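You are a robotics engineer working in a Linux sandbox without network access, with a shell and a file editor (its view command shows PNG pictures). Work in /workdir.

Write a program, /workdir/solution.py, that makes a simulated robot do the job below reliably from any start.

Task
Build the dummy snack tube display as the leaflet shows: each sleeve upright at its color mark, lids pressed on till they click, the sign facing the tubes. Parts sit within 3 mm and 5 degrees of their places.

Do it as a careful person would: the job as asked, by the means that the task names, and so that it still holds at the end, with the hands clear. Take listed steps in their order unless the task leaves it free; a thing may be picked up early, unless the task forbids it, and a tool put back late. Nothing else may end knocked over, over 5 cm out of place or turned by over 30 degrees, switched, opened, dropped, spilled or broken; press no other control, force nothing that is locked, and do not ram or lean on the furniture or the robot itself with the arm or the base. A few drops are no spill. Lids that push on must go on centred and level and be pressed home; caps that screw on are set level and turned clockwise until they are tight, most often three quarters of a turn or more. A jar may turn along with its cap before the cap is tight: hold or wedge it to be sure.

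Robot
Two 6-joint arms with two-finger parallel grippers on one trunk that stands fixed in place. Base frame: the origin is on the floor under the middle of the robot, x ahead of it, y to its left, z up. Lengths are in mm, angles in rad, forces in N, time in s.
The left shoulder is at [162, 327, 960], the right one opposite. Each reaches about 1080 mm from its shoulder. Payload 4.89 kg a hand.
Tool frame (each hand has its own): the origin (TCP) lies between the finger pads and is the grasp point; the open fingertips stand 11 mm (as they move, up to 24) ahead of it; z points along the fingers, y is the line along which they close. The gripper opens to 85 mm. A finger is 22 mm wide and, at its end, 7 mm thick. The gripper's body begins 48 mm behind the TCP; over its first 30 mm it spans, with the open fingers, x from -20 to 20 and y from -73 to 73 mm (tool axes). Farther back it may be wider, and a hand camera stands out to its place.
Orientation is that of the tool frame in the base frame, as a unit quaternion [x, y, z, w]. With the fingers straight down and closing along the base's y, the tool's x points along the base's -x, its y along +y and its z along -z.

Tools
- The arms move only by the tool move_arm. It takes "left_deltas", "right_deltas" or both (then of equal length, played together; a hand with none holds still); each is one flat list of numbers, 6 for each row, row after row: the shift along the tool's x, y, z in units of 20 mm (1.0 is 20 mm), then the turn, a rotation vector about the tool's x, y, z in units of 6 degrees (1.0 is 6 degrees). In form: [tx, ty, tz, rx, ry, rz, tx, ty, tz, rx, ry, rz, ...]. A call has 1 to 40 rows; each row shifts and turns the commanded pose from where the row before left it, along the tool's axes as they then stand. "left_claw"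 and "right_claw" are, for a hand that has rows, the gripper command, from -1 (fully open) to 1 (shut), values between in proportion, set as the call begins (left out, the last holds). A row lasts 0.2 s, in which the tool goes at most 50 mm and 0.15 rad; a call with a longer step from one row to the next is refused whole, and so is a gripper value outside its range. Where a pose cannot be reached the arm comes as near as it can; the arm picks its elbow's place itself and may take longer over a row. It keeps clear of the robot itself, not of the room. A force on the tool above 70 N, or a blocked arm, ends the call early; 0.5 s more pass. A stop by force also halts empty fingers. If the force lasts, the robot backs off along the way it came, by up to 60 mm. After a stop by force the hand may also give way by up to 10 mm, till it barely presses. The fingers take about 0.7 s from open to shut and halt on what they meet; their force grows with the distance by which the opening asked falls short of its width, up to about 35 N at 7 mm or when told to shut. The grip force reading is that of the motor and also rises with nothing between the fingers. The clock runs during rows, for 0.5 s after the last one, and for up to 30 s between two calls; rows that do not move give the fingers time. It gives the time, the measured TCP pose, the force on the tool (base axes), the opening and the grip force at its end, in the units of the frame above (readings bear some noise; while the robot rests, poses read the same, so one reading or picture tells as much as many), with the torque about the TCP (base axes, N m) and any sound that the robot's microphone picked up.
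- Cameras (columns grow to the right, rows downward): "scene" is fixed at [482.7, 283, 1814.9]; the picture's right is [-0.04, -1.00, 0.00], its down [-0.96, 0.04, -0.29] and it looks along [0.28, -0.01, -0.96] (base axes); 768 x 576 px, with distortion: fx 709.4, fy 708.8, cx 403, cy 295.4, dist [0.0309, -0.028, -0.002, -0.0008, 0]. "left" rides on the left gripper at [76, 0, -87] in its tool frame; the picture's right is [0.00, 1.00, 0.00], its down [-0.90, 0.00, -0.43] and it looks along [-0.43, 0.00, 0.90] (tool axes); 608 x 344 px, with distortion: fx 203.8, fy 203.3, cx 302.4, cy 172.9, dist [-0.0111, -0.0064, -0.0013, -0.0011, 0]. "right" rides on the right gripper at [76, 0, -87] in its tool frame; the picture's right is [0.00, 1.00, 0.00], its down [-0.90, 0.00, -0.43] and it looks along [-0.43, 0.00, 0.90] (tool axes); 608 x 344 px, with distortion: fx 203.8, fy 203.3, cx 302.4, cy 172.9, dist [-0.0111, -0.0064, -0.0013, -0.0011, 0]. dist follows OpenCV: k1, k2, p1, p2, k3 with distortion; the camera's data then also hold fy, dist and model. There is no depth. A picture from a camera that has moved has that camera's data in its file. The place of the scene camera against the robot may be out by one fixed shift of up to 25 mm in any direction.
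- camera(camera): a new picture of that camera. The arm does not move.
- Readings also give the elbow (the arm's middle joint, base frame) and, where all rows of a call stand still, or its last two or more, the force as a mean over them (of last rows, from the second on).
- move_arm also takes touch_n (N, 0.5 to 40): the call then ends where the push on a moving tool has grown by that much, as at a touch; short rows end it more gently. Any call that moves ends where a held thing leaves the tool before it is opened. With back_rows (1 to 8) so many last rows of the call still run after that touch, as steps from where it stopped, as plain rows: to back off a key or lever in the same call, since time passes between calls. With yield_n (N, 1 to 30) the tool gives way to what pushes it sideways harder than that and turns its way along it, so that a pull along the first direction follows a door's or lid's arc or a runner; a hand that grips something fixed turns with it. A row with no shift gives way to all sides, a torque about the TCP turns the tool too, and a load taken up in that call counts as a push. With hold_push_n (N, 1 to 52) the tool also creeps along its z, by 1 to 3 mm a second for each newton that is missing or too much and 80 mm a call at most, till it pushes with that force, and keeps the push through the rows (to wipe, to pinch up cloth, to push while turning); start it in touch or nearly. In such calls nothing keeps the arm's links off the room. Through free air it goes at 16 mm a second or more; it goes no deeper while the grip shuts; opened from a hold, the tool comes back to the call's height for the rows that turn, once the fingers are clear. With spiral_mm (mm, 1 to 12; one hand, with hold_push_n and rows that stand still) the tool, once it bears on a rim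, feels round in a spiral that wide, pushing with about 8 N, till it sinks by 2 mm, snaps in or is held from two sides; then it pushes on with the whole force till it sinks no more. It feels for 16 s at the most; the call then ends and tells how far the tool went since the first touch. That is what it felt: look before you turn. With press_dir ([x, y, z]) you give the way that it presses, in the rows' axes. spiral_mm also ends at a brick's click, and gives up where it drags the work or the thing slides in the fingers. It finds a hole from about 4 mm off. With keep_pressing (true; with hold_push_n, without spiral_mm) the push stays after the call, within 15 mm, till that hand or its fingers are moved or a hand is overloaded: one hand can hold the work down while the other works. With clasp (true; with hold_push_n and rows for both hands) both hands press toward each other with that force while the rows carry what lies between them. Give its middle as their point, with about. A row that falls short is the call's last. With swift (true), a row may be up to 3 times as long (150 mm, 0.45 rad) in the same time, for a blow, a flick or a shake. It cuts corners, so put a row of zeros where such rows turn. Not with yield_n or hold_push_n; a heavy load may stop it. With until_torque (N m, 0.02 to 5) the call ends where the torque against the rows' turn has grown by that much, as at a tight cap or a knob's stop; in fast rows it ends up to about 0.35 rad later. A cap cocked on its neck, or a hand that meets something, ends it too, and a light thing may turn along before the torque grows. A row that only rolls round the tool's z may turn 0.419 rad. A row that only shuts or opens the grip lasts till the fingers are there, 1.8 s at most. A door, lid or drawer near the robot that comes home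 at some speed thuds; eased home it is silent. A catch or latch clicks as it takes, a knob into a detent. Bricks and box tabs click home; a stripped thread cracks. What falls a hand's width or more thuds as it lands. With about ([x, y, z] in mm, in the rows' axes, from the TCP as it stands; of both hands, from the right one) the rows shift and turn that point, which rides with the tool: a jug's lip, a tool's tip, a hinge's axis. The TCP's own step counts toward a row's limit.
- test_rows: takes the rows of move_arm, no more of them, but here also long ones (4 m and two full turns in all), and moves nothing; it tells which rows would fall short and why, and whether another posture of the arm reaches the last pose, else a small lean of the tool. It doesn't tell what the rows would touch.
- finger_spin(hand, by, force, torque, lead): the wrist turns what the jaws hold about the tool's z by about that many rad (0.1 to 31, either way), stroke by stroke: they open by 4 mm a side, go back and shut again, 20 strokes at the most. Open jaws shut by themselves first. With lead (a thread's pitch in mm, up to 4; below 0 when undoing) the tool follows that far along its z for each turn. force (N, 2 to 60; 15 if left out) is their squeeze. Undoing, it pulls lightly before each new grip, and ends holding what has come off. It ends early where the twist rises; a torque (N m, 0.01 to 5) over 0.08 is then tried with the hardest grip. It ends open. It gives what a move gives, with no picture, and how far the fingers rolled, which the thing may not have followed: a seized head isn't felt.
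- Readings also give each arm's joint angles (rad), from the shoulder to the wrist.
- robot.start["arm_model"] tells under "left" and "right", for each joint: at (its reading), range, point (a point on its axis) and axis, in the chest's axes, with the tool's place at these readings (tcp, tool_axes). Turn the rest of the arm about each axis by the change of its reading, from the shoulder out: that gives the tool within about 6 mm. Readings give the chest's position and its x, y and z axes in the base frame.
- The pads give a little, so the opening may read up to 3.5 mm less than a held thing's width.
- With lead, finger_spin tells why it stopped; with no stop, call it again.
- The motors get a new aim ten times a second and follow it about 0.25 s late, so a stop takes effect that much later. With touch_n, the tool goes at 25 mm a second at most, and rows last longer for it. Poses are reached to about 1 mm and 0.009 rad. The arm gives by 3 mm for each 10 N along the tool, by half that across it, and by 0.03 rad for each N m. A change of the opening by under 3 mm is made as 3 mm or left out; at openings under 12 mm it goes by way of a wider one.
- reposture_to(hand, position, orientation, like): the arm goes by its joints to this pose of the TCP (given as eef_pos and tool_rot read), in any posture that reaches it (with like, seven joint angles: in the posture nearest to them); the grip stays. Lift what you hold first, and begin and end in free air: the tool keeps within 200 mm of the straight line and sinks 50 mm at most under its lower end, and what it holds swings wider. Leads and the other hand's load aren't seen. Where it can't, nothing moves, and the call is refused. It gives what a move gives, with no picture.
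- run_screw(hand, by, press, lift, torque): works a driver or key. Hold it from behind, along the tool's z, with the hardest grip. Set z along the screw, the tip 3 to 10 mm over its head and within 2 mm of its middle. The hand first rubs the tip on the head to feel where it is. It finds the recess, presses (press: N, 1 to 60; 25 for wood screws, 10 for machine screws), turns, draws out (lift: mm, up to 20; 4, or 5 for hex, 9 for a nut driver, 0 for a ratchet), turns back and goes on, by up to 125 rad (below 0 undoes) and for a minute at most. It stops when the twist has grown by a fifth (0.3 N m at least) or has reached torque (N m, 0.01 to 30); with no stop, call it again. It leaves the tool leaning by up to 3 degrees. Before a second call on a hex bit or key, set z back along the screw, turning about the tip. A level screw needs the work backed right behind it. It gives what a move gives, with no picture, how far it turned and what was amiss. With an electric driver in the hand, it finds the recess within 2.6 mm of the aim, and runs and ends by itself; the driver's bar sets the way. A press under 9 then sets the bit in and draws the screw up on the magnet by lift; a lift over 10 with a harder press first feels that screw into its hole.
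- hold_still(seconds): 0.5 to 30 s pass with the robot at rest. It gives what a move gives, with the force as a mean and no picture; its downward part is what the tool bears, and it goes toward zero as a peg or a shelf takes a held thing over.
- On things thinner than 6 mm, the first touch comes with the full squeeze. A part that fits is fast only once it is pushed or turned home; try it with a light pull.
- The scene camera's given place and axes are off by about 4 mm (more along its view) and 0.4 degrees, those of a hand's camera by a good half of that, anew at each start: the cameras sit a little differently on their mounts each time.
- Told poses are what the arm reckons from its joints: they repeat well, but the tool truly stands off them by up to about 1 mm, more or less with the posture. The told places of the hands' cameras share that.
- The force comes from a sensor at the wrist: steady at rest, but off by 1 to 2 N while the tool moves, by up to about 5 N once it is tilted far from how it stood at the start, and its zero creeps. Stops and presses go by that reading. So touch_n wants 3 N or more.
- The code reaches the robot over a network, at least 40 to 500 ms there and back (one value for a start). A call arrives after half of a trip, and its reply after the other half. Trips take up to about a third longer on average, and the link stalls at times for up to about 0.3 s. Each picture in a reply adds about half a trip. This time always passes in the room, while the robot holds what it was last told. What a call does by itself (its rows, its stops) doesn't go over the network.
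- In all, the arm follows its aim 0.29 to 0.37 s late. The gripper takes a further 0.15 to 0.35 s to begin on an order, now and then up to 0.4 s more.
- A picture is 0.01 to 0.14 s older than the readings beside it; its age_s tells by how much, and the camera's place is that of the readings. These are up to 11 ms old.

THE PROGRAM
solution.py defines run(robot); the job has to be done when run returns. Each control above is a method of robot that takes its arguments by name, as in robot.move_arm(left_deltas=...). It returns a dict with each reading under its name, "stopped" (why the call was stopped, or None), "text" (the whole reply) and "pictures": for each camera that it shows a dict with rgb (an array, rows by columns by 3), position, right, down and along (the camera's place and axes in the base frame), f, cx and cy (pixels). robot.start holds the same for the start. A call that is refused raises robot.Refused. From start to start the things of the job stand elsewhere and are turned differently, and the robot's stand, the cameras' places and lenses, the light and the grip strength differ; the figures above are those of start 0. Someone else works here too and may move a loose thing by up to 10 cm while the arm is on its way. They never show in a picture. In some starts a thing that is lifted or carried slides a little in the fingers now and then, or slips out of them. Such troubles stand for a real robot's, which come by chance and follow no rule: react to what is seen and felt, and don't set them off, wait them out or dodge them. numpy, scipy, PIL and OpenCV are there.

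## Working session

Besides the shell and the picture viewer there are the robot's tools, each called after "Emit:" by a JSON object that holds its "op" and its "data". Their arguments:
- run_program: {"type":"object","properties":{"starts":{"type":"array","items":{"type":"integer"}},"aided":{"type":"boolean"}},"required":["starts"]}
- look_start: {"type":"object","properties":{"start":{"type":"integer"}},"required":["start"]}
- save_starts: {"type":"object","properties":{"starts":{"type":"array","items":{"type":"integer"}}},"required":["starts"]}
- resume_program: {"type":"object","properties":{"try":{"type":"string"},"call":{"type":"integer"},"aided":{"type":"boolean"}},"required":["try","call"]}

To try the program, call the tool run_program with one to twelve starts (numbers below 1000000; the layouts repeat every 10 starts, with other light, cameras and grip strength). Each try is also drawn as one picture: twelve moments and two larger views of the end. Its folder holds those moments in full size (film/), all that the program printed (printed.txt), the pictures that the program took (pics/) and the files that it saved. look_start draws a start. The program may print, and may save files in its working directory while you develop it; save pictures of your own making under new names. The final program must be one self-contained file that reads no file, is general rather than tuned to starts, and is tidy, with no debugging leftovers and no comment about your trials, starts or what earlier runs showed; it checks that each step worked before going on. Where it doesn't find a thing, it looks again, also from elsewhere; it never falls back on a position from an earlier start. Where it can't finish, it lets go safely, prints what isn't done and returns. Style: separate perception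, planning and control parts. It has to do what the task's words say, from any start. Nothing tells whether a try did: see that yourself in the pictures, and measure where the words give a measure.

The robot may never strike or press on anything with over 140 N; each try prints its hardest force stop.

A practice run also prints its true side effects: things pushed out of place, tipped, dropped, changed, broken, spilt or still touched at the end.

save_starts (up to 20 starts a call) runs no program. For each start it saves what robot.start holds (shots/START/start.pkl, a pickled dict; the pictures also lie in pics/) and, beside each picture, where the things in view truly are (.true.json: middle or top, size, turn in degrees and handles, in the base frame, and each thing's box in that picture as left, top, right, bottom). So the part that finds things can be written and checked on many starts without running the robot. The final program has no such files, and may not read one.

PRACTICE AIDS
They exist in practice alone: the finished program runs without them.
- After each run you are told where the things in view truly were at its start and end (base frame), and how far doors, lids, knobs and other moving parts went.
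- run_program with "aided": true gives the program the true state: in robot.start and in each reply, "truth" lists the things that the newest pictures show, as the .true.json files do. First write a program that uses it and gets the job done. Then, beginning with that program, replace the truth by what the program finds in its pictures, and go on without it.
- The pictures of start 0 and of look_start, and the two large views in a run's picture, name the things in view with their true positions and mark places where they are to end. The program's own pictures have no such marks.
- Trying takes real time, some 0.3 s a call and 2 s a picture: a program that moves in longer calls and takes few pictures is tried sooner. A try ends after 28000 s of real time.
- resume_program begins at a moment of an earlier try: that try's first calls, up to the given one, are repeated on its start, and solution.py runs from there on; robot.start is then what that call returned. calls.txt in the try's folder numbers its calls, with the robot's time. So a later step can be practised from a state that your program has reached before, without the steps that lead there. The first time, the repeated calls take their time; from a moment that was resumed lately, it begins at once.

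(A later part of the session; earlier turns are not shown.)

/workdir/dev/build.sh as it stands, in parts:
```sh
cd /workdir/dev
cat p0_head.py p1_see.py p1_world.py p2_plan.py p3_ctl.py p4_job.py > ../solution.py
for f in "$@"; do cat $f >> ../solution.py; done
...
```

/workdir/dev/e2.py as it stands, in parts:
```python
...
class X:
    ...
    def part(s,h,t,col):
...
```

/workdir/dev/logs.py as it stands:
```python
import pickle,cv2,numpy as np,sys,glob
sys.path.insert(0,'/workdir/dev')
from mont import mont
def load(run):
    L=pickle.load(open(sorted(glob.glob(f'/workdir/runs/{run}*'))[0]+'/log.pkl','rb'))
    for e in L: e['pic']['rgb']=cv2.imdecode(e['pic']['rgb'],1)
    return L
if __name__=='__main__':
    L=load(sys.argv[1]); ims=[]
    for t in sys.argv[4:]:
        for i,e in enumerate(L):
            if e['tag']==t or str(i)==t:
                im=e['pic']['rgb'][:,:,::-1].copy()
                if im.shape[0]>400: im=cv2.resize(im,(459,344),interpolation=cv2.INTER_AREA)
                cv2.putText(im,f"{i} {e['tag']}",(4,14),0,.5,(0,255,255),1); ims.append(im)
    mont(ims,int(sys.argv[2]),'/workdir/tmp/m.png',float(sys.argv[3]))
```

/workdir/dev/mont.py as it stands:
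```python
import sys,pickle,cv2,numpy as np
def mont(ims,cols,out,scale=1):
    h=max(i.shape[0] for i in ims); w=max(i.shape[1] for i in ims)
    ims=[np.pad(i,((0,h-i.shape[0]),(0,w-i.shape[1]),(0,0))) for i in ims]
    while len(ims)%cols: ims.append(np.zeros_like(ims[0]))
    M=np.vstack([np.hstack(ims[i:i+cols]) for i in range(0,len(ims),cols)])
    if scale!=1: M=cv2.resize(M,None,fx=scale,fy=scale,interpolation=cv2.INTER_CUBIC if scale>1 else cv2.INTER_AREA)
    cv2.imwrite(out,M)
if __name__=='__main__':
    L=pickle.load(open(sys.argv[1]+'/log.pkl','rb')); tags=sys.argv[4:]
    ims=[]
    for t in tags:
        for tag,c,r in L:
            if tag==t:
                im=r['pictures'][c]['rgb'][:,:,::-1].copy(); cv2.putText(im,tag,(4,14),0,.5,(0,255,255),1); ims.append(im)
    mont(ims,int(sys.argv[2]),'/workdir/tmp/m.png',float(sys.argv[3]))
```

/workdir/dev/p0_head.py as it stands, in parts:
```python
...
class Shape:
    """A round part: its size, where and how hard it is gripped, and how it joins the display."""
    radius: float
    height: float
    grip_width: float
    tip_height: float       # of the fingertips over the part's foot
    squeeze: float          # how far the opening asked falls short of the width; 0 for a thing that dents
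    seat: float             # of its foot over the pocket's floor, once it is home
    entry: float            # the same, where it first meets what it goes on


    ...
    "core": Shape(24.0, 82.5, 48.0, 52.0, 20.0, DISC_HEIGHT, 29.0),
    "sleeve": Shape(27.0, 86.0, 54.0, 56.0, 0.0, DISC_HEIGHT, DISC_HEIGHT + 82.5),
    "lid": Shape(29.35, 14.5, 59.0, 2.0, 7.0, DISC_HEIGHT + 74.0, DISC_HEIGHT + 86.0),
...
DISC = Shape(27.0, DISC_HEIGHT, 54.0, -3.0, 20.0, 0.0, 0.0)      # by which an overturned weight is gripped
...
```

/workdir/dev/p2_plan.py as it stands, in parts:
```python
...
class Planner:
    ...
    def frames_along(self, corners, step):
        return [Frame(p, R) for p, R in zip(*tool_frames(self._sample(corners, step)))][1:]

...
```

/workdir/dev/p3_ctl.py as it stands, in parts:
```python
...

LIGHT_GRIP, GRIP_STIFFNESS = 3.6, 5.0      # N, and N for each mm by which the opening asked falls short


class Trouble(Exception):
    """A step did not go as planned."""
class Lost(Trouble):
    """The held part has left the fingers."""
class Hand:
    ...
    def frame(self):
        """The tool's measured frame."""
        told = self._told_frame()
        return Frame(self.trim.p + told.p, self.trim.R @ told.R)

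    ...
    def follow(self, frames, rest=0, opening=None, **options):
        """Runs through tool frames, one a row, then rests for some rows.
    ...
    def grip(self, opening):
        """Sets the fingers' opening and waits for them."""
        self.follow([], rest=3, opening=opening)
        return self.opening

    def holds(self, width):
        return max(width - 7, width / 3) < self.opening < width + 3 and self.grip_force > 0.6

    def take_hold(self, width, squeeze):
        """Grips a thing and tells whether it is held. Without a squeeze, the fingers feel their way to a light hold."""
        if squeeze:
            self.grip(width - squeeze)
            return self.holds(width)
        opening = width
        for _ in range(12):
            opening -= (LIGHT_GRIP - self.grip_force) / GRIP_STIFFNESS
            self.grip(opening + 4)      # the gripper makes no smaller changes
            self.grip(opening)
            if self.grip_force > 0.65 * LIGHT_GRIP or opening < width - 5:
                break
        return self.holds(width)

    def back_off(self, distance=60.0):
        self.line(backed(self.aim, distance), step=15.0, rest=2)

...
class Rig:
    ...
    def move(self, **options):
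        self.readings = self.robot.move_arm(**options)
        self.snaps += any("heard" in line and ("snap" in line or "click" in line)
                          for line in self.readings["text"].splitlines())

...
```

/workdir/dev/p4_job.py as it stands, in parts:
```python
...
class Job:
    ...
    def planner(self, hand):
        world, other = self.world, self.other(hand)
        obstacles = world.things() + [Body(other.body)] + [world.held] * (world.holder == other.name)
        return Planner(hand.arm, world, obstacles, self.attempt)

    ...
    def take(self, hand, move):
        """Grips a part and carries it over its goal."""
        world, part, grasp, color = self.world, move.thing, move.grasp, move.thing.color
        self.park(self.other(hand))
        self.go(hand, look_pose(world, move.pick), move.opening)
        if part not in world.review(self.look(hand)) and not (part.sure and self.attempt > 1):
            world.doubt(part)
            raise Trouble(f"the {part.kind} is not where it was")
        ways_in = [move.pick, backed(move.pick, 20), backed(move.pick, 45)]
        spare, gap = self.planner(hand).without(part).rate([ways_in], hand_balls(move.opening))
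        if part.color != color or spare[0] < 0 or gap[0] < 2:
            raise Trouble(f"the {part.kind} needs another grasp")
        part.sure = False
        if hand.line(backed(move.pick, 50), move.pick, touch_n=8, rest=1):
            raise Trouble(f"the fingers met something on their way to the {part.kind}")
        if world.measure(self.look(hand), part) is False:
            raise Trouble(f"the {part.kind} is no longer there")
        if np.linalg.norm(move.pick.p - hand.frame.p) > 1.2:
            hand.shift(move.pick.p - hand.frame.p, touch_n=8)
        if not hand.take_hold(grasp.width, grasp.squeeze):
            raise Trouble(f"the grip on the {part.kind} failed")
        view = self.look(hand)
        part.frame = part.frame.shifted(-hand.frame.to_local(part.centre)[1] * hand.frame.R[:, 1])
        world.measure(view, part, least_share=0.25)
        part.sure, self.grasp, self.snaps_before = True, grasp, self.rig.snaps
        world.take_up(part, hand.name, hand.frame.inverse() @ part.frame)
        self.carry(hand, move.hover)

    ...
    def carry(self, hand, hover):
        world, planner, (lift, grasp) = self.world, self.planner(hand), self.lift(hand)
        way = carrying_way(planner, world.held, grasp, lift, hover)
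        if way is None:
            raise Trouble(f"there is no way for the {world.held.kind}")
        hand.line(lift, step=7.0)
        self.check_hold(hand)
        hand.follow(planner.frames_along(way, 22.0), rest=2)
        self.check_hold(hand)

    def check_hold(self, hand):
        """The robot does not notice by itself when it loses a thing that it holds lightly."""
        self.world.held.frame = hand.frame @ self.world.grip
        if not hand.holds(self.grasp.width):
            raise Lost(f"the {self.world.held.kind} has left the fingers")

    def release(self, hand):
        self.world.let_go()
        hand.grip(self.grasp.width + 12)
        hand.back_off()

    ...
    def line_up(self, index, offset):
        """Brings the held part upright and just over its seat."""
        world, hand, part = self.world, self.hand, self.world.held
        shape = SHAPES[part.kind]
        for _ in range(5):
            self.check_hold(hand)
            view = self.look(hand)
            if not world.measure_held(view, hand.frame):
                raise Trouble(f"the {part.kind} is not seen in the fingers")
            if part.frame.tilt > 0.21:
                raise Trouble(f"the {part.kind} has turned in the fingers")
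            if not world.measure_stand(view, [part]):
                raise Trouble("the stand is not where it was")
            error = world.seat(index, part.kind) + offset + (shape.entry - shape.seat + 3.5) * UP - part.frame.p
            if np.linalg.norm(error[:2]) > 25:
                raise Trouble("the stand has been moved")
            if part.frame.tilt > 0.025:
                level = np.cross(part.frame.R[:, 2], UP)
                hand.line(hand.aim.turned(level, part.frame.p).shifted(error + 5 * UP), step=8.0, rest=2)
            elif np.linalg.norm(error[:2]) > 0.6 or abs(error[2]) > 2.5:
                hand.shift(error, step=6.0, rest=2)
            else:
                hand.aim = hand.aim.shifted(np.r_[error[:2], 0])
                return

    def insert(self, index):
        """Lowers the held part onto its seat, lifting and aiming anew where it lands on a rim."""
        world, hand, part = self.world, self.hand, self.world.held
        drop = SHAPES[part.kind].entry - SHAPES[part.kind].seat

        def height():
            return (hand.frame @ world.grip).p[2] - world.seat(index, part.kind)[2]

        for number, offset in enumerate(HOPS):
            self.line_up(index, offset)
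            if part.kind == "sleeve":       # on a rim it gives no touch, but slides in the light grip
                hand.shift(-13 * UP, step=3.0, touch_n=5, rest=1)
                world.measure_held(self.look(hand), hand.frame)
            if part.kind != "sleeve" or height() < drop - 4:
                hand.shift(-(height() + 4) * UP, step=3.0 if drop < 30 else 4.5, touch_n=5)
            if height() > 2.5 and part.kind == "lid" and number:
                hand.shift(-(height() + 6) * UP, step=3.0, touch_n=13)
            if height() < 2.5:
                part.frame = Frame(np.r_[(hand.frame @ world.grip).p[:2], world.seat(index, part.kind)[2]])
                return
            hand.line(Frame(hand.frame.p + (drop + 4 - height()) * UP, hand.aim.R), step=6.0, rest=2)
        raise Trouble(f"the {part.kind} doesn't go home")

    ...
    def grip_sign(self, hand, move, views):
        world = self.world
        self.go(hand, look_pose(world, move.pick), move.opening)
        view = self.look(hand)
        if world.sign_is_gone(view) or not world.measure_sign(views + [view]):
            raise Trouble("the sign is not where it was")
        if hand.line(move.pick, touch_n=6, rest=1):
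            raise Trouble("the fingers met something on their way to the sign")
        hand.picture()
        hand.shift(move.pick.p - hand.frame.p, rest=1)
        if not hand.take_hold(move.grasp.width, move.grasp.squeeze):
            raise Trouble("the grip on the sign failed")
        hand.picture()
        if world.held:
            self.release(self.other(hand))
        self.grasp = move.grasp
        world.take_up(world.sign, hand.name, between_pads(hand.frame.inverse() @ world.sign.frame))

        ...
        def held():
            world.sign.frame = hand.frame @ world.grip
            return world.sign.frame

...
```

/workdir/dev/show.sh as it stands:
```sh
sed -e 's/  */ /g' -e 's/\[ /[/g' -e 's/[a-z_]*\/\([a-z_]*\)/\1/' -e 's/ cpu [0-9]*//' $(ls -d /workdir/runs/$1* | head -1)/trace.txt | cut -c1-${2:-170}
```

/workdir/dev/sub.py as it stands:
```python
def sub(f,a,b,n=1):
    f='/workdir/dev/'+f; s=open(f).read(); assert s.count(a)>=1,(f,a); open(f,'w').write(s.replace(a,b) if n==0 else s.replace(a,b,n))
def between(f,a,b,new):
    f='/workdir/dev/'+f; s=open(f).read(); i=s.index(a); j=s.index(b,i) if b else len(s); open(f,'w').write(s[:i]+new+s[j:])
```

```bash
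cd /workdir
cat > tmp/e.py <<'E'
import sys; sys.path.insert(0,'/workdir/dev')
from sub import *
sub('p0_head.py', '''; 0 for a thing that dents
''', '''
''')
sub('p0_head.py', '54.0, 56.0, 0.0, DISC', '54.0, 56.0, 4.0, DISC')
sub('p3_ctl.py', '''LIGHT_GRIP, GRIP_STIFFNESS = 3.6, 5.0      # N, and N for each mm by which the opening asked falls short


''', '')
between('p3_ctl.py', '    def take_hold(', '    def back_off(', '''    def take_hold(self, grasp):
        self.grip(grasp.width - grasp.squeeze)
        return self.holds(grasp.width)

''')
sub('p4_job.py', 'hand.take_hold(grasp.width, grasp.squeeze)', 'hand.take_hold(grasp)')
sub('p4_job.py', 'hand.take_hold(move.grasp.width, move.grasp.squeeze)', 'hand.take_hold(move.grasp)')
between('p4_job.py', '''        self.check_hold(hand)
        hand.follow(planner''', '    def release(', '''        hand.follow(planner.frames_along(way, 22.0), rest=2)
        world.held.frame = hand.frame @ world.grip

''')
sub('p4_job.py', '''            self.check_hold(hand)
''', '''            if not hand.holds(self.grasp.width):
                raise Lost(f"the {part.kind} has left the fingers")
''')
sub('p4_job.py', '''            if part.frame.tilt > 0.21:
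                raise Trouble(f"the {part.kind} has turned in the fingers")''', '''            if part.frame.tilt > 0.21 or np.linalg.norm((world.grip @ self.grasp.frame).p) > 14:
                raise Trouble(f"the {part.kind} has slid far in the fingers")''')
sub('p4_job.py', '# on a rim it gives no touch, but slides in the light grip', '# on a rim, it slides in its light grip')
E
python3 tmp/e.py; sh dev/show.sh 032_start46 170 > tmp/t.txt; n=$(grep -n "has left the fingers" tmp/t.txt | head -1 | cut -d: -f1); sed -n "$((n-14)),\$p" tmp/t.txt | grep -v "^ \. .* \(look_at\|park\|examine\|views_of\)" | grep -v "^ # " | head -90
```

```text
 . 606.9 take l n3 open=55 p[675.4 156.2 815.7] e[0. 0. -0.1] r[0 -1 -2] F[-0.4 0. 0.4] w55.6/0.0 
 . 608.5 take l n3 open=51 p[675.4 156.2 815.7] e[0. 0. -0.1] r[0 -1 -2] F[-0.3 -0.5 0.2] w51.6/0.0 
 . 610.0 take l n3 open=54 p[675.4 156.2 815.7] e[0. 0. -0.1] r[0 -1 -2] F[-0.4 -0.4 0.3] w54.8/0.1 
 . 611.9 take l n3 open=50 p[675.4 156.2 815.7] e[0. 0. -0.1] r[0 -1 -2] F[-0.4 -0.4 0.4] w50.8/0.1 
 . 613.3 take l n3 open=54 p[675.4 156.2 815.7] e[0. 0. -0.1] r[0 -1 -2] F[-0.5 -0.4 0.5] w53.7/0.0 
 . 614.8 take l n3 open=50 p[675.4 156.2 815.7] e[0. 0. -0.1] r[0 -1 -2] F[-0.4 -0.5 0.5] w49.7/0.0 
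 . 616.3 take l n3 open=53 p[675.4 156.2 815.7] e[0. 0. -0.1] r[0 -1 -2] F[-0.5 -0.2 0.4] w53.7/0.1 
 . 618.0 take l n3 open=49 p[675.4 156.2 815.7] e[0. 0. -0.1] r[0 -1 -2] F[-0.3 -0.4 0.4] w49.7/0.0 
 . 619.4 take l n3 open=52 p[675.4 156.2 815.7] e[0. 0. -0.1] r[0 -1 -2] F[-0.5 -0.6 0.4] w52.9/0.0 
 . 621.3 take l n3 open=48 p[675.4 156.2 815.7] e[0. 0. -0.1] r[0 -1 -2] F[-0.4 -0.2 0.8] w48.9/0.8 
 measure sleeve [674.1 156.5 782.4] True e0.7 err[-0.9 -0.5 -0.6] tilt 0
 . 623.7 carry l n3 p[675.7 156.5 835.4] e[0.2 0.3 -0.4] r[0 0 -2] F[-0.1 -0.6 -0.8] w48.9/0.8 
 . 629.0 carry l n22 p[797.7 315.6 936.7] e[0.5 -0.4 -0.2] r[2 3 -3] F[-0.9 0. 0.2] w48.9/0.6 
!! adding a sleeve: the sleeve has left the fingers
--- step 21 call 297: getting clear
 . 631.0 get_clear l n3 open=63 p[797.7 315.6 936.7] e[0.5 -0.4 -0.2] r[2 3 -3] F[-0.7 0.1 0.3] w62.9/0.0 
 . 633.1 get_clear l n6 p[797.4 315.5 996.9] e[0.2 -0.5 0. ] r[1 1 -3] F[-0.1 -1.1 0.1] w62.9/0.0 
--- step 22 call 299: examining a sleeve
 TILTED pink sleeve [717. 331. 777.] 108
 TILTED pink sleeve [717. 331. 777.] 108
 TILTED pink sleeve [717. 331. 777.] 108
 locate False n3 sleeve pink [796.4 316.5 903.3] tilt 0 err[79.4 -14.5 126.3] tilt 108 (11s)
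--- step 23 call 305: finding all things
 TILTED pink sleeve [717. 331. 777.] 108
 survey LACKING st(811,314) le(1125,236,t30) re(775,-129) si(775,-129) li(805,21) li(913,104) li(679,-18) slg(884,670) slb(688,550) we(806,402) co(806,402) we(797,316) co
 TILTED pink sleeve [717. 331. 777.] 108
 survey LACKING (3s)
 TILTED pink sleeve [717. 331. 777.] 108
 survey LACKING (4s)
 TILTED pink sleeve [717. 331. 777.] 108
 survey st(811,314) le(1125,236,t30) re(775,-129) si(775,-129) li(805,21) li(913,104) li(679,-18) slg(884,670) slb(688,550) sl(321,287,t90) we(806,402) co(806,402) we(797
--- step 24 call 313: examining a sleeve
 TILTED pink sleeve [717. 331. 777.] 108
 TILTED pink sleeve [717. 331. 777.] 108
 TILTED pink sleeve [717. 331. 777.] 108
 locate False n3 sleeve [321.2 286.7 766.4] tilt 90 err[-395.8 -44.3 -10.6] tilt 108 (5s)
--- step 25 call 319: finding all things
 TILTED pink sleeve [717. 331. 777.] 108
 survey LACKING st(811,314) le(1125,236,t30) re(775,-129) si(775,-129) li(805,21) li(913,104) li(679,-18) slg(884,670) slb(688,550) we(806,402) co(806,402) we(797,316) co
 TILTED pink sleeve [717. 331. 777.] 108
 survey LACKING (3s)
 TILTED pink sleeve [717. 331. 777.] 108
 survey LACKING (4s)
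 TILTED pink sleeve [717. 331. 777.] 108
 survey st(811,314) le(1125,236,t30) re(775,-129) si(775,-129) li(805,21) li(913,104) li(679,-18) slg(884,670) slb(688,550) sl(362,331,t90) we(806,402) co(806,402) we(797
--- step 26 call 329: examining a sleeve
 TILTED pink sleeve [717. 331. 777.] 108
 TILTED pink sleeve [717. 331. 777.] 108
 TILTED pink sleeve [717. 331. 777.] 108
 locate False n3 sleeve [361.6 331.4 766.4] tilt 90 err[-355.4 0.4 -10.6] tilt 108 (5s)
--- step 27 call 335: finding all things
 TILTED pink sleeve [717. 331. 777.] 108
 survey LACKING st(811,314) le(1125,236,t30) re(775,-129) si(775,-129) li(805,21) li(913,104) li(679,-18) slg(884,670) slb(688,550) we(806,402) co(806,402) we(797,316) co
 TILTED pink sleeve [717. 331. 777.] 108
 survey LACKING (2s)
 TILTED pink sleeve [717. 331. 777.] 108
 survey LACKING (6s)
 TILTED pink sleeve [717. 331. 777.] 108
 survey st(811,314) le(1125,236,t30) re(775,-129) si(775,-129) li(805,21) li(913,104) li(679,-18) slg(884,670) slb(688,550) sl(392,364,t90) we(806,402) co(806,402) we(797
--- step 28 call 345: examining a sleeve
 TILTED pink sleeve [717. 331. 777.] 108
 TILTED pink sleeve [717. 331. 777.] 108
 TILTED pink sleeve [717. 331. 777.] 108
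 locate False n3 sleeve [392.2 364.4 766.4] tilt 90 err[-324.8 33.4 -10.6] tilt 108 (5s)
--- step 29 call 351: finding all things
 TILTED pink sleeve [717. 331. 777.] 108
 survey LACKING st(811,314) le(1125,236,t30) re(775,-129) si(775,-129) li(805,21) li(913,104) li(679,-18) slg(884,670) slb(688,550) we(806,402) co(806,402) we(797,316) co
 TILTED pink sleeve [717. 331. 777.] 108
 survey LACKING (4s)
 TILTED pink sleeve [717. 331. 777.] 108
 survey LACKING (4s)
 TILTED pink sleeve [717. 331. 777.] 108
 survey LACKING (4s)
 TILTED pink sleeve [717. 331. 777.] 108
 survey st(811,314) le(1125,236,t30) re(775,-129) si(775,-129) li(805,21) li(913,104) li(679,-18) slg(884,670) slb(688,550) sl(555,480,t90) we(806,402) co(806,402) we(797
--- step 30 call 361: examining a sleeve
 TILTED pink sleeve [717. 331. 777.] 108
 TILTED pink sleeve [717. 331. 777.] 108
 TILTED pink sleeve [717. 331. 777.] 108
 locate False n3 sleeve [554.8 479.5 766.4] tilt 90 err[-132.2 -70.5 -16.6] tilt 0 (6s)
--- step 31 call 367: finding all things
 TILTED pink sleeve [717. 331. 777.] 108
 survey LACKING st(811,314) le(1125,236,t30) re(775,-129) si(775,-129) li(805,21) li(913,104) li(679,-18) slg(884,670) slb(688,550) we(806,402) co(806,402) we(797,316) co
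 TILTED pink sleeve [717. 331. 777.] 108
 survey LACKING (4s)
 TILTED pink sleeve [717. 331. 777.] 108
 survey LACKING (3s)
 TILTED pink sleeve [717. 331. 777.] 108
 survey st(811,314) le(1125,236,t30) re(775,-129) si(775,-129) li(805,21) li(913,104) li(679,-18) slg(884,670) slb(688,550) sl(424,400,t90) we(806,402) co(806,402) we(797
--- step 32 call 377: examining a sleeve
```

```bash
cd /workdir; grep -n "^ # " tmp/t.txt | sed -n '112,124p' | tr '\n' ';'; awk '/--- step 22 /{f=1} f&&/^ # /{print; n++} n>6{exit}' tmp/t.txt; cat dev/p1_see.py
```

```text
476: # 111 left look_at;481: # 112 scene views_of_table;485: # 113 left look_at;489: # 114 left look_at;493: # 115 left look_at;498: # 116 left look_at;501: # 117 left look_at;504: # 118 left look_at;510: # 119 scene views_of_table;514: # 120 left look_at;519: # 121 left look_at;523: # 122 left look_at;528: # 123 left look_at; # 109 left look_at
 # 110 left look_at
 # 111 left look_at
 # 112 scene views_of_table
 # 113 left look_at
 # 114 left look_at
 # 115 left look_at

# ======================================================================================
# Perception
# ======================================================================================

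ANY_TINT = (0.0, 0.0, 0.0)
BRIGHT = (0.58, 0.58, 0.58)
DARK = (-0.58, -0.58, -0.58)
YELLOW = (0.55, 0.55, -0.63)
WARM = (0.71, 0.0, -0.71)
PINK = (0.71, -0.71, 0.0)
HUES = {"yellow": (42, 72, 0.18), "wood": (16, 54, 0.24), "green": (85, 170, 0.3), "pink": (300, 358, 0.3),
        "blue": (198, 245, 0.35)}     # from, to (degrees) and the least saturation
SLIVER = 0.015      # the angle under which a face's two edges run together


def camera_frame(picture):
    axes = np.array([picture["right"], picture["down"], picture["along"]], float).T
    return Frame(np.array(picture["position"], float), Rotation.from_matrix(axes).as_matrix())


@dataclass
class Calibration:
    """A camera's true frame in the told one, and by how much what it shows may still be out."""
    slack: float
    correction: Frame = ORIGIN


class View:
    """One picture with its camera."""

    def __init__(self, picture, calibration):
        self.told, self.calibration = camera_frame(picture), calibration
        self.frame = self.told @ calibration.correction
        self.focal = np.array([picture["f"], picture.get("fy", picture["f"])], float)
        self.middle = np.array([picture["cx"], picture["cy"]], float)
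        self.dist = np.array(picture.get("dist", np.zeros(5)), float)
        self.rgb = cv2.GaussianBlur(np.asarray(picture["rgb"], np.float32), (0, 0), 0.6)
        self.size = np.array(self.rgb.shape[1::-1])
        self.robot_depth = np.full(self.rgb.shape[:2], np.inf, np.float32)

    @cached_property
    def colors(self):
        """For each name of a colour, the pixels that have it."""
        hue, saturation, value = cv2.split(cv2.cvtColor(self.rgb / 255, cv2.COLOR_RGB2HSV))
        grey = saturation < 0.3
        dull = value[grey & (value > 0.1) & (value < 0.62) & np.isinf(self.robot_depth)]
        table = np.median(dull) if dull.size else 0.4
        found = {name: (hue > low) & (hue < high) & (saturation > least) & (value > 0.12)
                 for name, (low, high, least) in HUES.items()}
        glaring = value > 0.92
        found["wood"] &= (hue < 42) | (glaring & (saturation < 0.5))
        found["yellow"] &= (saturation > 0.5) | (value > 0.75)
        wood, white = found["wood"], grey & (value > 1.5 * table)
        bore = (wood & (value < 1.6 * table)) | (value < 0.5 * table)
        found.update({"grey": grey, "pale": grey & (value > 1.05 * table), "white": white, "table": grey & ~white,
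                      "lit wood": wood & (value > table), "no wood": ~wood, "glare": grey & (value > 0.97),
                      "tube": np.logical_or.reduce([found[name] for name in COLORS] + [bore]),
                      "print": found["pink"] | found["yellow"] | wood})
        return found

    @cached_property
    def grain(self):
        """How clearly the picture changes along one direction, as the cosine and sine of twice its angle."""
        dx, dy = (cv2.Sobel(self.rgb, cv2.CV_32F, *order) / 8 for order in ((1, 0), (0, 1)))
        xx, yy, xy = (cv2.GaussianBlur(product.sum(-1), (0, 0), 0.8) for product in (dx * dx, dy * dy, dx * dy))
        return np.stack([xx - yy, 2 * xy], -1) / (xx + yy + 10.0 ** 2)[..., None]

    def lens(self, local):
        """Pixels of points given in the camera's frame."""
        flat = local[..., :2] / np.maximum(local[..., 2:], 5.0)
        x, y = flat[..., 0], flat[..., 1]
        k1, k2, p1, p2, k3 = self.dist
        r2 = np.minimum(x * x + y * y, 4.0)
        gain = 1 + r2 * (k1 + r2 * (k2 + r2 * k3))
        near = r2 < 4.0
        bent = np.stack([x * gain + near * (2 * p1 * x * y + p2 * (r2 + 2 * x * x)),
                         y * gain + near * (p1 * (r2 + 2 * y * y) + 2 * p2 * x * y)], -1)
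        return bent * self.focal + self.middle

    def pixels(self, points):
        return self.lens(self.frame.to_local(points))

    def error(self, places):
        """How well this picture tells the place of what stands there."""
        rays = self.frame.p - places
        return self.calibration.slack + 0.7 * (rays ** 2).sum(-1) / (self.focal[0] * np.maximum(rays[..., 2], 10))

    def inside(self, pixels, margin=2):
        return ((pixels >= margin) & (pixels <= self.size - 1 - margin)).all(-1)

    def at(self, image, pixels):
        """An image's values at the nearest pixels."""
        whole = np.clip(np.rint(pixels), 0, self.size - 1).astype(int)
        return image[whole[..., 1], whole[..., 0]]

    def _cover(self, depth, points, distance):
        local = self.frame.to_local(points)
        local = local[local[:, 2] > 10]
        if len(local) >= 3:
            hull = cv2.convexHull(np.rint(np.clip(self.lens(local), -4000, 4000)).astype(np.int32))
            x, y, w, h = cv2.boundingRect(hull)
            window = depth[max(y, 0):max(y + h, 0), max(x, 0):max(x + w, 0)]
            if window.size:
                mask = np.zeros(window.shape, np.uint8)
                cv2.fillConvexPoly(mask, hull - (max(x, 0), max(y, 0)), 1)
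                window[(mask > 0) & (window > distance)] = distance

    def mask_robot(self, balls):
        """Marks what the robot hides, given as balls (x, y, z, radius)."""
        angles = np.arange(10) * np.pi / 5
        for *centre, radius in balls:
            ray = centre - self.frame.p
            if np.linalg.norm(ray) > radius + 10:
                side = unit(np.cross(ray, self.frame.R[:, 0]))
                ring = np.outer(np.cos(angles), side) + np.outer(np.sin(angles), unit(np.cross(ray, side)))
                self._cover(self.robot_depth, centre + 1.08 * radius * ring, np.linalg.norm(ray) - radius - 80)

    def depth_of(self, things):
        """For each pixel, how far away the robot or the nearest of these things is."""
        depth = self.robot_depth.copy()
        for thing in things:
            if thing.kind != "stand":
                self._cover(depth, thing.surface(), np.linalg.norm(thing.centre - self.frame.p))
        return cv2.erode(depth, np.ones((5, 5), np.uint8))

    def unhidden(self, local, depth):
        pixels = self.lens(local)
        return (self.inside(pixels) & (local[..., 2] > 20)
                & (np.linalg.norm(local, axis=-1) < self.at(depth, pixels)))

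    def find_edges(self, pixels, normals, tints, reach):
        """Looks along each normal for an edge whose inner side has more of the tint.

        Returns the edges' offsets in pixels, their strengths and how much brighter their inner sides are.
        """
        steps = np.arange(-math.ceil(2 * reach) - 2, math.ceil(2 * reach) + 3) / 2
        along = normals[:, ::-1] * [1, -1]
        profile = 0.0
        for aside in (-1.0, 0.0, 1.0):
            samples = (pixels + aside * along)[:, None] + steps[:, None] * normals[:, None]
            profile = profile + cv2.remap(self.rgb, samples.astype(np.float32), None, cv2.INTER_CUBIC,
                                          borderMode=cv2.BORDER_REPLICATE) / 3
        fall = profile[:, :-2] - profile[:, 2:]
        contrast = np.linalg.norm(fall, axis=-1)
        tinted = np.maximum(np.einsum("nsc,nc->ns", fall, tints) - 1.0, 0)
        strength = np.where(tints.any(1)[:, None], np.sqrt(tinted * contrast), contrast)
        before, here, after = strength[:, :-2], strength[:, 1:-1], strength[:, 2:]
        places = steps[2:-2]
        merit = np.where((here >= before) & (here > after) & (here > 4),
                         np.sqrt(np.abs(here)) * np.exp(-(places / reach) ** 2), 0)
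        rows, best = np.arange(len(pixels)), merit.argmax(1)
        a, b, c = before[rows, best], here[rows, best], after[rows, best]
        offsets = places[best] + 0.25 * np.clip((c - a) / np.maximum(2 * b - a - c, 1e-6), -1, 1)
        return offsets, np.where(merit[rows, best] > 0, b, 0.0), fall[rows, best + 1].mean(-1)


@dataclass
class Outline:
    """Points on a thing's edges in its own frame, each with the edge's direction, the way out
    of the thing, the tint of its inner side and whether it is in sight."""
    points: np.ndarray
    tangents: np.ndarray
    outward: np.ndarray
    tints: np.ndarray
    in_sight: np.ndarray

    @staticmethod
    def joined(pieces):
        """Each piece is a tuple of the five fields, broadcast to (eyes, points)."""
        columns = [[np.broadcast_to(value, piece[4].shape + (3,)) for value in piece[:4]] + [piece[4]]
                   for piece in pieces]
        return Outline(*(np.concatenate(column, axis=1) for column in zip(*columns)))

    def first(self, keep):
        """The kept points of the first eye."""
        return Outline(*(value[0][keep] for value in vars(self).values()))


def ring_edge(eyes, count, radius, z, upper, lower, tint, crease=None, below=None):
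    """A round edge between two faces, whose normals rise by the given degrees.

    The tint holds where the edge is a contour. Where both faces are in sight, the edge is left
    out unless its upper side's tint is given as the crease, and the face below is no mere sliver.
    """
    angles = (np.arange(count) + 0.5) * 2 * np.pi / count
    radial = np.stack([np.cos(angles), np.sin(angles), 0 * angles], 1)
    points = radius * radial + z * UP
    rays = eyes[:, None] - points

    def normal(degrees):
        return math.cos(math.radians(degrees)) * radial + math.sin(math.radians(degrees)) * UP

    over, under = (rays * normal(upper)).sum(-1), (rays * normal(lower)).sum(-1)
    both, in_sight = (over > 0) & (under > 0), (over > 0) != (under > 0)
    if crease:
        in_sight |= both & (under * (below or 1e3) > SLIVER * (rays ** 2).sum(-1))
    middle = (upper + lower) / 2
    return (points, np.cross(UP, radial), np.where(both[..., None], normal(middle - 90), normal(middle)),
            np.where(both[..., None], crease or tint, tint), in_sight)


def side_edges(eyes, count, radius, low, high, tint):
    """The two lines along which a cylinder's side turns away from the eye."""
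    distance = np.hypot(eyes[:, 0], eyes[:, 1])
    spread = np.arccos(np.clip(radius / np.maximum(distance, 1e-6), 0, 1))
    angles = np.arctan2(eyes[:, 1], eyes[:, 0])[:, None] + spread[:, None] * np.repeat([-1, 1], count)
    radial = np.stack([np.cos(angles), np.sin(angles), 0 * angles], -1)
    heights = np.tile(low + (high - low) * (np.arange(count) + 0.5) / count, 2)
    in_sight = np.broadcast_to((distance > 1.3 * radius)[:, None], angles.shape)
    return radius * radial + heights[:, None] * UP, UP, radial, tint, in_sight


def line_edge(eyes, spacing, a, b, outward, tint, face=UP, unless=None):
    """A straight edge of a face. It is left out where the face across it (unless) shows as a sliver."""
    a, b, face = np.array(a, float), np.array(b, float), np.array(face, float)
    count = max(1, round((np.linalg.norm(b - a) - 4) / spacing))
    points = (a + b) / 2 + np.outer((np.arange(count) + 0.5) / count - 0.5, b - a - 4 * unit(b - a))
    rays = eyes[:, None] - points
    in_sight = unit(rays) @ face > 0.08
    if unless:
        width = (rays @ np.array(outward, float)) * unless / (rays ** 2).sum(-1)
        in_sight &= (width < 0) | (width > SLIVER)
    return points, unit(b - a), np.array(outward, float), tint, in_sight


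def rectangle_edges(eyes, spacing, middle, half, z, tint, sides=(0, 1, 2, 3), unless=None):
    corners = [(middle[0] + sx * half[0], middle[1] + sy * half[1], z)
               for sx, sy in ((-1, -1), (1, -1), (1, 1), (-1, 1), (-1, -1))]
    outward = [(0, -1, 0), (1, 0, 0), (0, 1, 0), (-1, 0, 0)]
    return [line_edge(eyes, spacing, corners[i], corners[i + 1], outward[i], tint, unless=unless) for i in sides]


def face_edges(eyes, spacing, kind, side, tint, stripe=0.0):
    """The edges of a card's front (side -1) or back below a stripe along its top, the bottom one first."""
    width, thickness, height = np.array(BOXES[kind]) - stripe * UP
    corners = [(x * width / 2, side * thickness / 2, z * height) for x, z in ((-1, 0), (1, 0), (1, 1), (-1, 1), (-1, 0))]
    outward = [(0, 0, -1), (1, 0, 0), (0, 0, 1), (-1, 0, 0)]
    return [line_edge(eyes, spacing, a, b, out, tint, (0, side, 0)) for a, b, out in zip(corners, corners[1:], outward)]


def outline(kind, eyes, density=1.0, aloft=False):
    """The edges of a kind of thing, as seen from each of some places in its own frame.

    The sides of weights and lids mirror what is below, so other edges show when they are aloft.
    """
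    n, spacing = round(64 * density), 3.0 / density
    if kind in SHAPES:
        radius, top = SHAPES[kind].radius, SHAPES[kind].height
    if kind == "weight":
        pieces = [ring_edge(eyes, n, radius, DISC_HEIGHT, 90, 0, ANY_TINT, ANY_TINT),
                  ring_edge(eyes, n if aloft else n // 2, KNOB_TOP_RADIUS, top, 90, 40, ANY_TINT, ANY_TINT),
                  ring_edge(eyes, n, radius, 0.0, -18 if aloft else -90, -90, ANY_TINT, ANY_TINT),
                  side_edges(eyes, n // 16, KNOB_RADIUS, DISC_HEIGHT, top - 3, ANY_TINT)]
    elif kind == "core":
        pieces = [ring_edge(eyes, n, CORE_TOP_RADIUS, top, 90, 30, WARM, ANY_TINT),
                  ring_edge(eyes, n, radius, top - CORE_TAPER, 30, 0, WARM, BRIGHT, top),
                  ring_edge(eyes, n, radius, 0.0, 0, -90, WARM),
                  ring_edge(eyes, n // 2, CORE_BORE, 0.0, -90, -90, BRIGHT, BRIGHT),
                  side_edges(eyes, n // 4, radius, 0.0, top - CORE_TAPER, WARM)]
    elif kind == "sleeve":
        pieces = [ring_edge(eyes, n, radius, top, 90, 0, ANY_TINT, ANY_TINT),
                  ring_edge(eyes, n, SLEEVE_BORE, top, 90, 90, DARK, DARK),
                  ring_edge(eyes, n, radius - 0.8, SLEEVE_BAND, 0, 0, DARK, DARK, top),
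                  side_edges(eyes, n // 4, radius, SLEEVE_BAND, top, ANY_TINT)]
    elif kind == "lid":
        pieces = [ring_edge(eyes, n, radius, top, 90, 0, YELLOW, *((ANY_TINT,) if aloft else (BRIGHT, top))),
                  ring_edge(eyes, n, radius, 0.0, -12 if aloft else 0, -90, YELLOW),
                  side_edges(eyes, n // 16, radius, 0.0, top, YELLOW)]
    elif kind == "stand":
        pieces = rectangle_edges(eyes, spacing, (0, 0), STAND_HALF, STAND_HEIGHT, BRIGHT, unless=STAND_HEIGHT)
        pieces += rectangle_edges(eyes, spacing, (0, SLOT_Y), SLOT_HALF, STAND_HEIGHT, DARK)
        for x in POCKET_X:
            pieces += rectangle_edges(eyes, spacing, (x, MARK_Y), MARK_HALF, STAND_HEIGHT, DARK, (1, 2, 3))
    elif kind == "leaflet":
        pieces = face_edges(eyes, 3 * spacing, kind, -1, BRIGHT)
    elif kind == "sign":
        pieces = face_edges(eyes, spacing, kind, -1, PINK, SIGN_STRIPE) + face_edges(eyes, spacing, kind, 1, ANY_TINT)
        pieces += rectangle_edges(eyes, spacing, (0, 0), (SIGN_HALF, BOXES[kind][1] / 2), SIGN_HEIGHT, BRIGHT, (0, 2))
    elif kind == "rest":
        pieces = rectangle_edges(eyes, spacing, (0, 0), REST_HALF, REST_HEIGHT, WARM)
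        pieces = [piece[:4] + (piece[4] & (piece[0][:, 1] * eyes[:, 1:2] > -3000),) for piece in pieces]
        for side in (-1, 1):
            pieces += [(piece[0] + REST_FLOOR * UP,) + piece[1:4] + (piece[4] | (np.abs(unit(eyes)[:, 1:2]) < 0.1),)
                       for piece in face_edges(eyes, 2 * spacing, "sign", side, ANY_TINT)[1:]]
    return Outline.joined(pieces)


class Sighting:
    """The edges of one thing in one view, found near where they are expected, but for those that are in a socket."""

    def __init__(self, view, kind, depth, socket=None, aloft=False):
        self.view, self.kind, self.depth, self.socket, self.aloft = view, kind, depth, socket, aloft

    def search(self, pose, reach):
        """The pose is the thing's frame in the camera's."""
        edges = outline(self.kind, pose.inverse().p[None], aloft=self.aloft)
        local = pose.to_world(edges.points[0])
        sunk = self.socket is not None and self.socket.distance(self.view.frame.to_world(local)) < 1
        edges = edges.first(edges.in_sight[0] & self.view.unhidden(local, self.depth) & np.logical_not(sunk))
        self.points = edges.points
        pixels = self.view.lens(pose.to_world(edges.points))
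        normals = unit(self.view.lens(pose.to_world(edges.points + 0.2 * edges.tangents)) - pixels)[:, ::-1] * [1, -1]
        out = self.view.lens(pose.to_world(edges.points + 0.2 * edges.outward)) - pixels
        self.normals = normals * np.where((normals * out).sum(1) < 0, -1, 1)[:, None]
        offsets = strengths = brighter = np.zeros(0)
        if len(pixels):
            offsets, strengths, brighter = self.view.find_edges(pixels, self.normals, edges.tints, reach)
        self.glow = np.tanh(brighter / 30)
        self.found = pixels + offsets[:, None] * self.normals
        self.trust = strengths ** 2 / (strengths ** 2 + 12.0 ** 2)

    def errors(self, pose, glow=0.0):
        """In pixels along the normals. Bright things look wider by the glow."""
        return ((self.view.lens(pose.to_world(self.points)) - self.found) * self.normals).sum(1) + glow * self.glow


@dataclass
class Fit:
    values: np.ndarray
    spread: np.ndarray      # what is left of each value's uncertainty
    match: float            # the share of the edges in sight that were found where they belong
    count: int


def adjust(sightings, model, spread, reaches=(4.0, 2.5, 1.5, 1.5), start=None):
    """Fits values, each near zero within its spread, so that the edges meet those in the pictures.

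    For the values, the model gives each sighting's (pose, glow).
    """
    spread = np.array(spread, float)
    values = np.zeros(len(spread)) if start is None else np.array(start, float)

    def errors(at):
        return np.concatenate([s.errors(*placed) for s, placed in zip(sightings, model(at))])

    for reach in reaches:
        for sighting, (pose, _) in zip(sightings, model(values)):
            sighting.search(pose, reach)
        trust, error = np.concatenate([s.trust for s in sightings]), errors(values)
        slopes = np.stack([(errors(values + 0.01 * step) - error) * 100 for step in np.diag(spread)], 1)
        move = np.zeros(len(spread))
        for scale in np.array([0.6, 0.4, 0.3, 0.3]) * reach:
            weights = 1.5 * trust / (1 + ((error + slopes @ move) / scale) ** 2) ** 2
            information = slopes.T @ (weights[:, None] * slopes) + np.eye(len(spread))
            move = -np.linalg.solve(information, slopes.T @ (weights * error) + values / spread)
        values = values + move * spread
    match = (trust * (np.abs(errors(values)) < 0.8)).sum() / max(len(trust), 1)
    return Fit(values, spread * np.sqrt(np.diag(np.linalg.inv(information))), match, len(trust))


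@dataclass
class Probe:
    """Points of a thing, in its own frame, that show a colour, if they are seen from their side."""
    points: np.ndarray
    color: str
    facing: tuple = (0, 0, 0)
    least_cosine: float = -1.0


def probes(kind):
    if kind == "stand":
        around = np.r_[grid((-152, 152), (-40, 0, 40), [12]), grid((-110, -40, 40, 110), (-77, 77), [12])]
        return [Probe(grid((-128, -44, 44, 128), (-38, 0, 32), [STAND_HEIGHT]), "white"), Probe(around, "table")]
    if kind == "leaflet":
        row = np.linspace(-198, 198, 9)
        return [Probe(np.r_[grid(row, [0], [12]), grid((-200, 200), [0], (60, 110, 160, 210))], "white"),
                Probe(np.r_[grid(row, [-10], [-12]), grid((-224, 224), [0], (10, 40))], "table")]
    if kind == "rest":
        around = np.r_[grid((-74, 74), (-20, 20), [12]), grid((-45, 0, 45), (-44, 44), [12])]
        halves = [Probe(grid((-52, -18, 18, 52), [18 * side], [REST_HEIGHT]), "wood", (0, side, 0), -0.03)
                  for side in (-1, 1)]
        return halves + [Probe(around, "no wood"),
                         Probe(grid((-88, 0, 88), [0], (35, 100, 170)), "print", (0, -1, 0), 0.15),
                         Probe(grid((-88, 0, 88), [0], (35, 100, 170)), "grey", (0, 1, 0), 0.15)]
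    radius, top = SHAPES[kind].radius, SHAPES[kind].height
    ring = 0.7 * radius * np.array([heading(angle) for angle in np.arange(6) * np.pi / 3])
    if kind == "weight":
        return [Probe(ring + DISC_HEIGHT * UP, "pale")]
    color = {"core": "lit wood", "sleeve": "tube", "lid": "yellow"}[kind]
    return [Probe(np.r_[ring + (top - 3) * UP, ring + 0.4 * top * UP], color)]


def color_scores(view, kind, places, axes, depth, glare=False):
    """For each place, how well the picture's colours suit a thing that stands there.

    The axes hold for all places, or there are some for each. With glare, washed-out pixels suit too.
    """
    scores = np.ones(len(places))
    for probe in probes(kind):
        local = view.frame.to_local(places[:, None] + probe.points @ np.swapaxes(axes, -1, -2))
        seen, pixels = view.unhidden(local, depth), view.lens(local)
        suits = view.at(view.colors[probe.color], pixels) | (glare and view.at(view.colors["glare"], pixels))
        share = (suits & seen).sum(1) / np.maximum(seen.sum(1), 0.6 * len(probe.points))
        facing = (unit(view.frame.p - places) * (axes @ probe.facing)).sum(-1) > probe.least_cosine
        scores *= np.where(facing, share, 1.0)
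    return scores


def edge_scores(view, kind, places, axes, depth, aloft=False):
    """The same for the directions of the picture's edges. Also gives the share of the outline in sight."""
    scores, shares = [], []
    for some in np.array_split(np.arange(len(places)), len(places) // 1500 + 1):
        own = axes if axes.ndim == 2 else axes[some]
        edges = outline(kind, ((view.frame.p - places[some])[:, None] @ own)[:, 0], 0.4, aloft)
        to_camera = np.swapaxes(own, -1, -2) @ view.frame.R
        local = view.frame.to_local(places[some])[:, None] + edges.points @ to_camera
        pixels = view.lens(local)
        x, y = np.moveaxis(unit(view.lens(local + 0.3 * edges.tangents @ to_camera) - pixels), -1, 0)
        seen = edges.in_sight & view.unhidden(local, depth)
        grain = view.at(view.grain, pixels)
        agreement = ((y * y - x * x) * grain[..., 0] - 2 * x * y * grain[..., 1]) * seen
        count = np.maximum(edges.in_sight.sum(1), 1)
        scores.append(agreement.sum(1) / np.maximum(seen.sum(1), 0.6 * count))
        shares.append(seen.sum(1) / count)
    return np.concatenate(scores), np.concatenate(shares)


def find(view, kind, ground, depth, tilt=0.0, count=4):
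    """The likeliest frames of a kind of thing that rests on some of the ground's points, with their scores."""
    is_round = kind in SHAPES
    step = {"leaflet": 0.04, "stand": 0.07, "rest": 0.1}.get(kind, 0.17)
    yaws = [0.0] if is_round and abs(math.sin(tilt)) < 0.1 else np.arange(0, 2 * np.pi, step)
    pixels = view.pixels(ground + Thing(kind, resting(kind, np.zeros(3), 0.0, tilt)).centre)
    nearby = cv2.blur(view.colors[probes(kind)[0].color].astype(np.float32), (21, 21))
    ground = ground[view.inside(pixels, -20) & (view.at(nearby, pixels) > 0.1)]
    tries = []
    for yaw in yaws:
        origin = resting(kind, np.zeros(3), yaw, tilt)
        colors = color_scores(view, kind, ground + origin.p, origin.R, depth)
        likely = colors > 0.35
        edges = edge_scores(view, kind, ground[likely] + origin.p, origin.R, depth)[0]
        tries.append(np.c_[colors[likely] * (0.2 + edges), ground[likely], np.full(len(edges), yaw)])
    tries = np.vstack(tries)
    found = []
    while len(tries) and len(found) < count:
        best = tries[tries[:, 0].argmax()]
        tries = tries[np.linalg.norm(tries[:, 1:3] - best[1:3], axis=1) > (30 if is_round else 70)]
        found.append(climb(view, kind, best[1:4], best[4], tilt, depth, len(yaws) > 1 and step))
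    return sorted(found, key=lambda pair: -pair[0])


def climb(view, kind, place, yaw, tilt, depth, yaw_step):
    """Betters a rough place and yaw on ever finer grids. Returns (score, frame)."""
    turns = (0, np.pi) if kind in ("stand", "rest") else (0,)
    for size in (4.0, 2.0, 1.0) if kind not in SHAPES else (1.5, 0.7):
        places, tries = place + grid(*[np.arange(-3, 4) * size] * 2, [0]), []
        for angle in yaw + np.add.outer(turns, np.arange(-3, 4) * yaw_step * size / 8 if yaw_step else [0]).ravel():
            origin = resting(kind, np.zeros(3), angle, tilt)
            scores = (edge_scores(view, kind, places + origin.p, origin.R, depth)[0]
                      * np.sqrt(color_scores(view, kind, places + origin.p, origin.R, depth)))
            tries.append((scores.max(), scores.argmax(), angle))
        score, index, yaw = max(tries)
        place = places[index]
    return score, resting(kind, place, yaw, tilt)


def swarm(views, depths, kind, centres, directions):
    """Breeds guesses at a round part's middle and axis toward what suits several views. Returns its best frame."""
    random, half = np.random.default_rng(0), SHAPES[kind].height / 2
    for scatter in (9.0, 7.0, 5.0, 4.0, 3.0, 2.0, 1.5, 1.0, 0.0):
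        axes = axes_along(directions)
        places = centres - half * axes[..., 2]
        colors = sum(color_scores(view, kind, places, axes, depth) for view, depth in zip(views, depths))
        likely = np.argsort(-colors)[:700]
        edges = sum(edge_scores(view, kind, places[likely], axes[likely], depth)[0] for view, depth in zip(views, depths))
        best = likely[np.argsort(-colors[likely] * (0.25 + edges / len(views)))[:35]]
        parents = np.resize(best, 700)
        noise = random.normal(0, scatter, (700, 6)) * random.random((700, 1)) * (np.arange(700) >= len(best))[:, None]
        centres, directions = centres[parents] + noise[:, :3], axes[parents, :, 2] + noise[:, 3:] / 30
    return Frame(places[best[0]], axes[best[0]])
```

```bash
cd /workdir; sed -n 60,100p dev/lib.py; python3 dev/logs.py 032_start46 2 1.0 109 110 111 113
```

```text
    if mask: im[np.isfinite(v.robot_depth),0]=200
    return cv2.resize(im,None,fx=k,fy=k,interpolation=cv2.INTER_CUBIC)
def show(v,thing,depth=None,k=2,im=None,reach=1.5):
    s=Sighting(v,thing.kind,v.robot_depth if depth is None else depth); pose=v.frame.inverse()@thing.frame; s.search(pose,reach)
    return draw(s,pose,0,k,base(v,k) if im is None else im)
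def step_state(run,k):
    S=pickle.load(open(sorted(glob.glob(f'/workdir/runs/{run}*'))[0]+'/steps.pkl','rb')); memo={}
    def go(o):
        if isinstance(o,list): return [go(v) for v in o]
        if isinstance(o,dict) and '_type' in o:
            if o['_id'] in memo: return memo[o['_id']]
            x=memo[o['_id']]=object.__new__(globals()[o['_type']])
            for k,v in o.items():
                if k[0]!='_': object.__setattr__(x,k,go(v))
            return x
        return {k:go(v) for k,v in o.items()} if isinstance(o,dict) else o
    return go(pickle.loads(S[k][2]))
def step_planner(s,name,attempt=0):
    w=s['world']; o=[n for n in ARMS if n!=name][0]; r=s['readings']
    return Planner(ARMS[name],w,w.things()+[Body(ARMS[o].body(tcp(r,o),r[o+'_width']))]+[w.held]*(w.holder==o),attempt)
```

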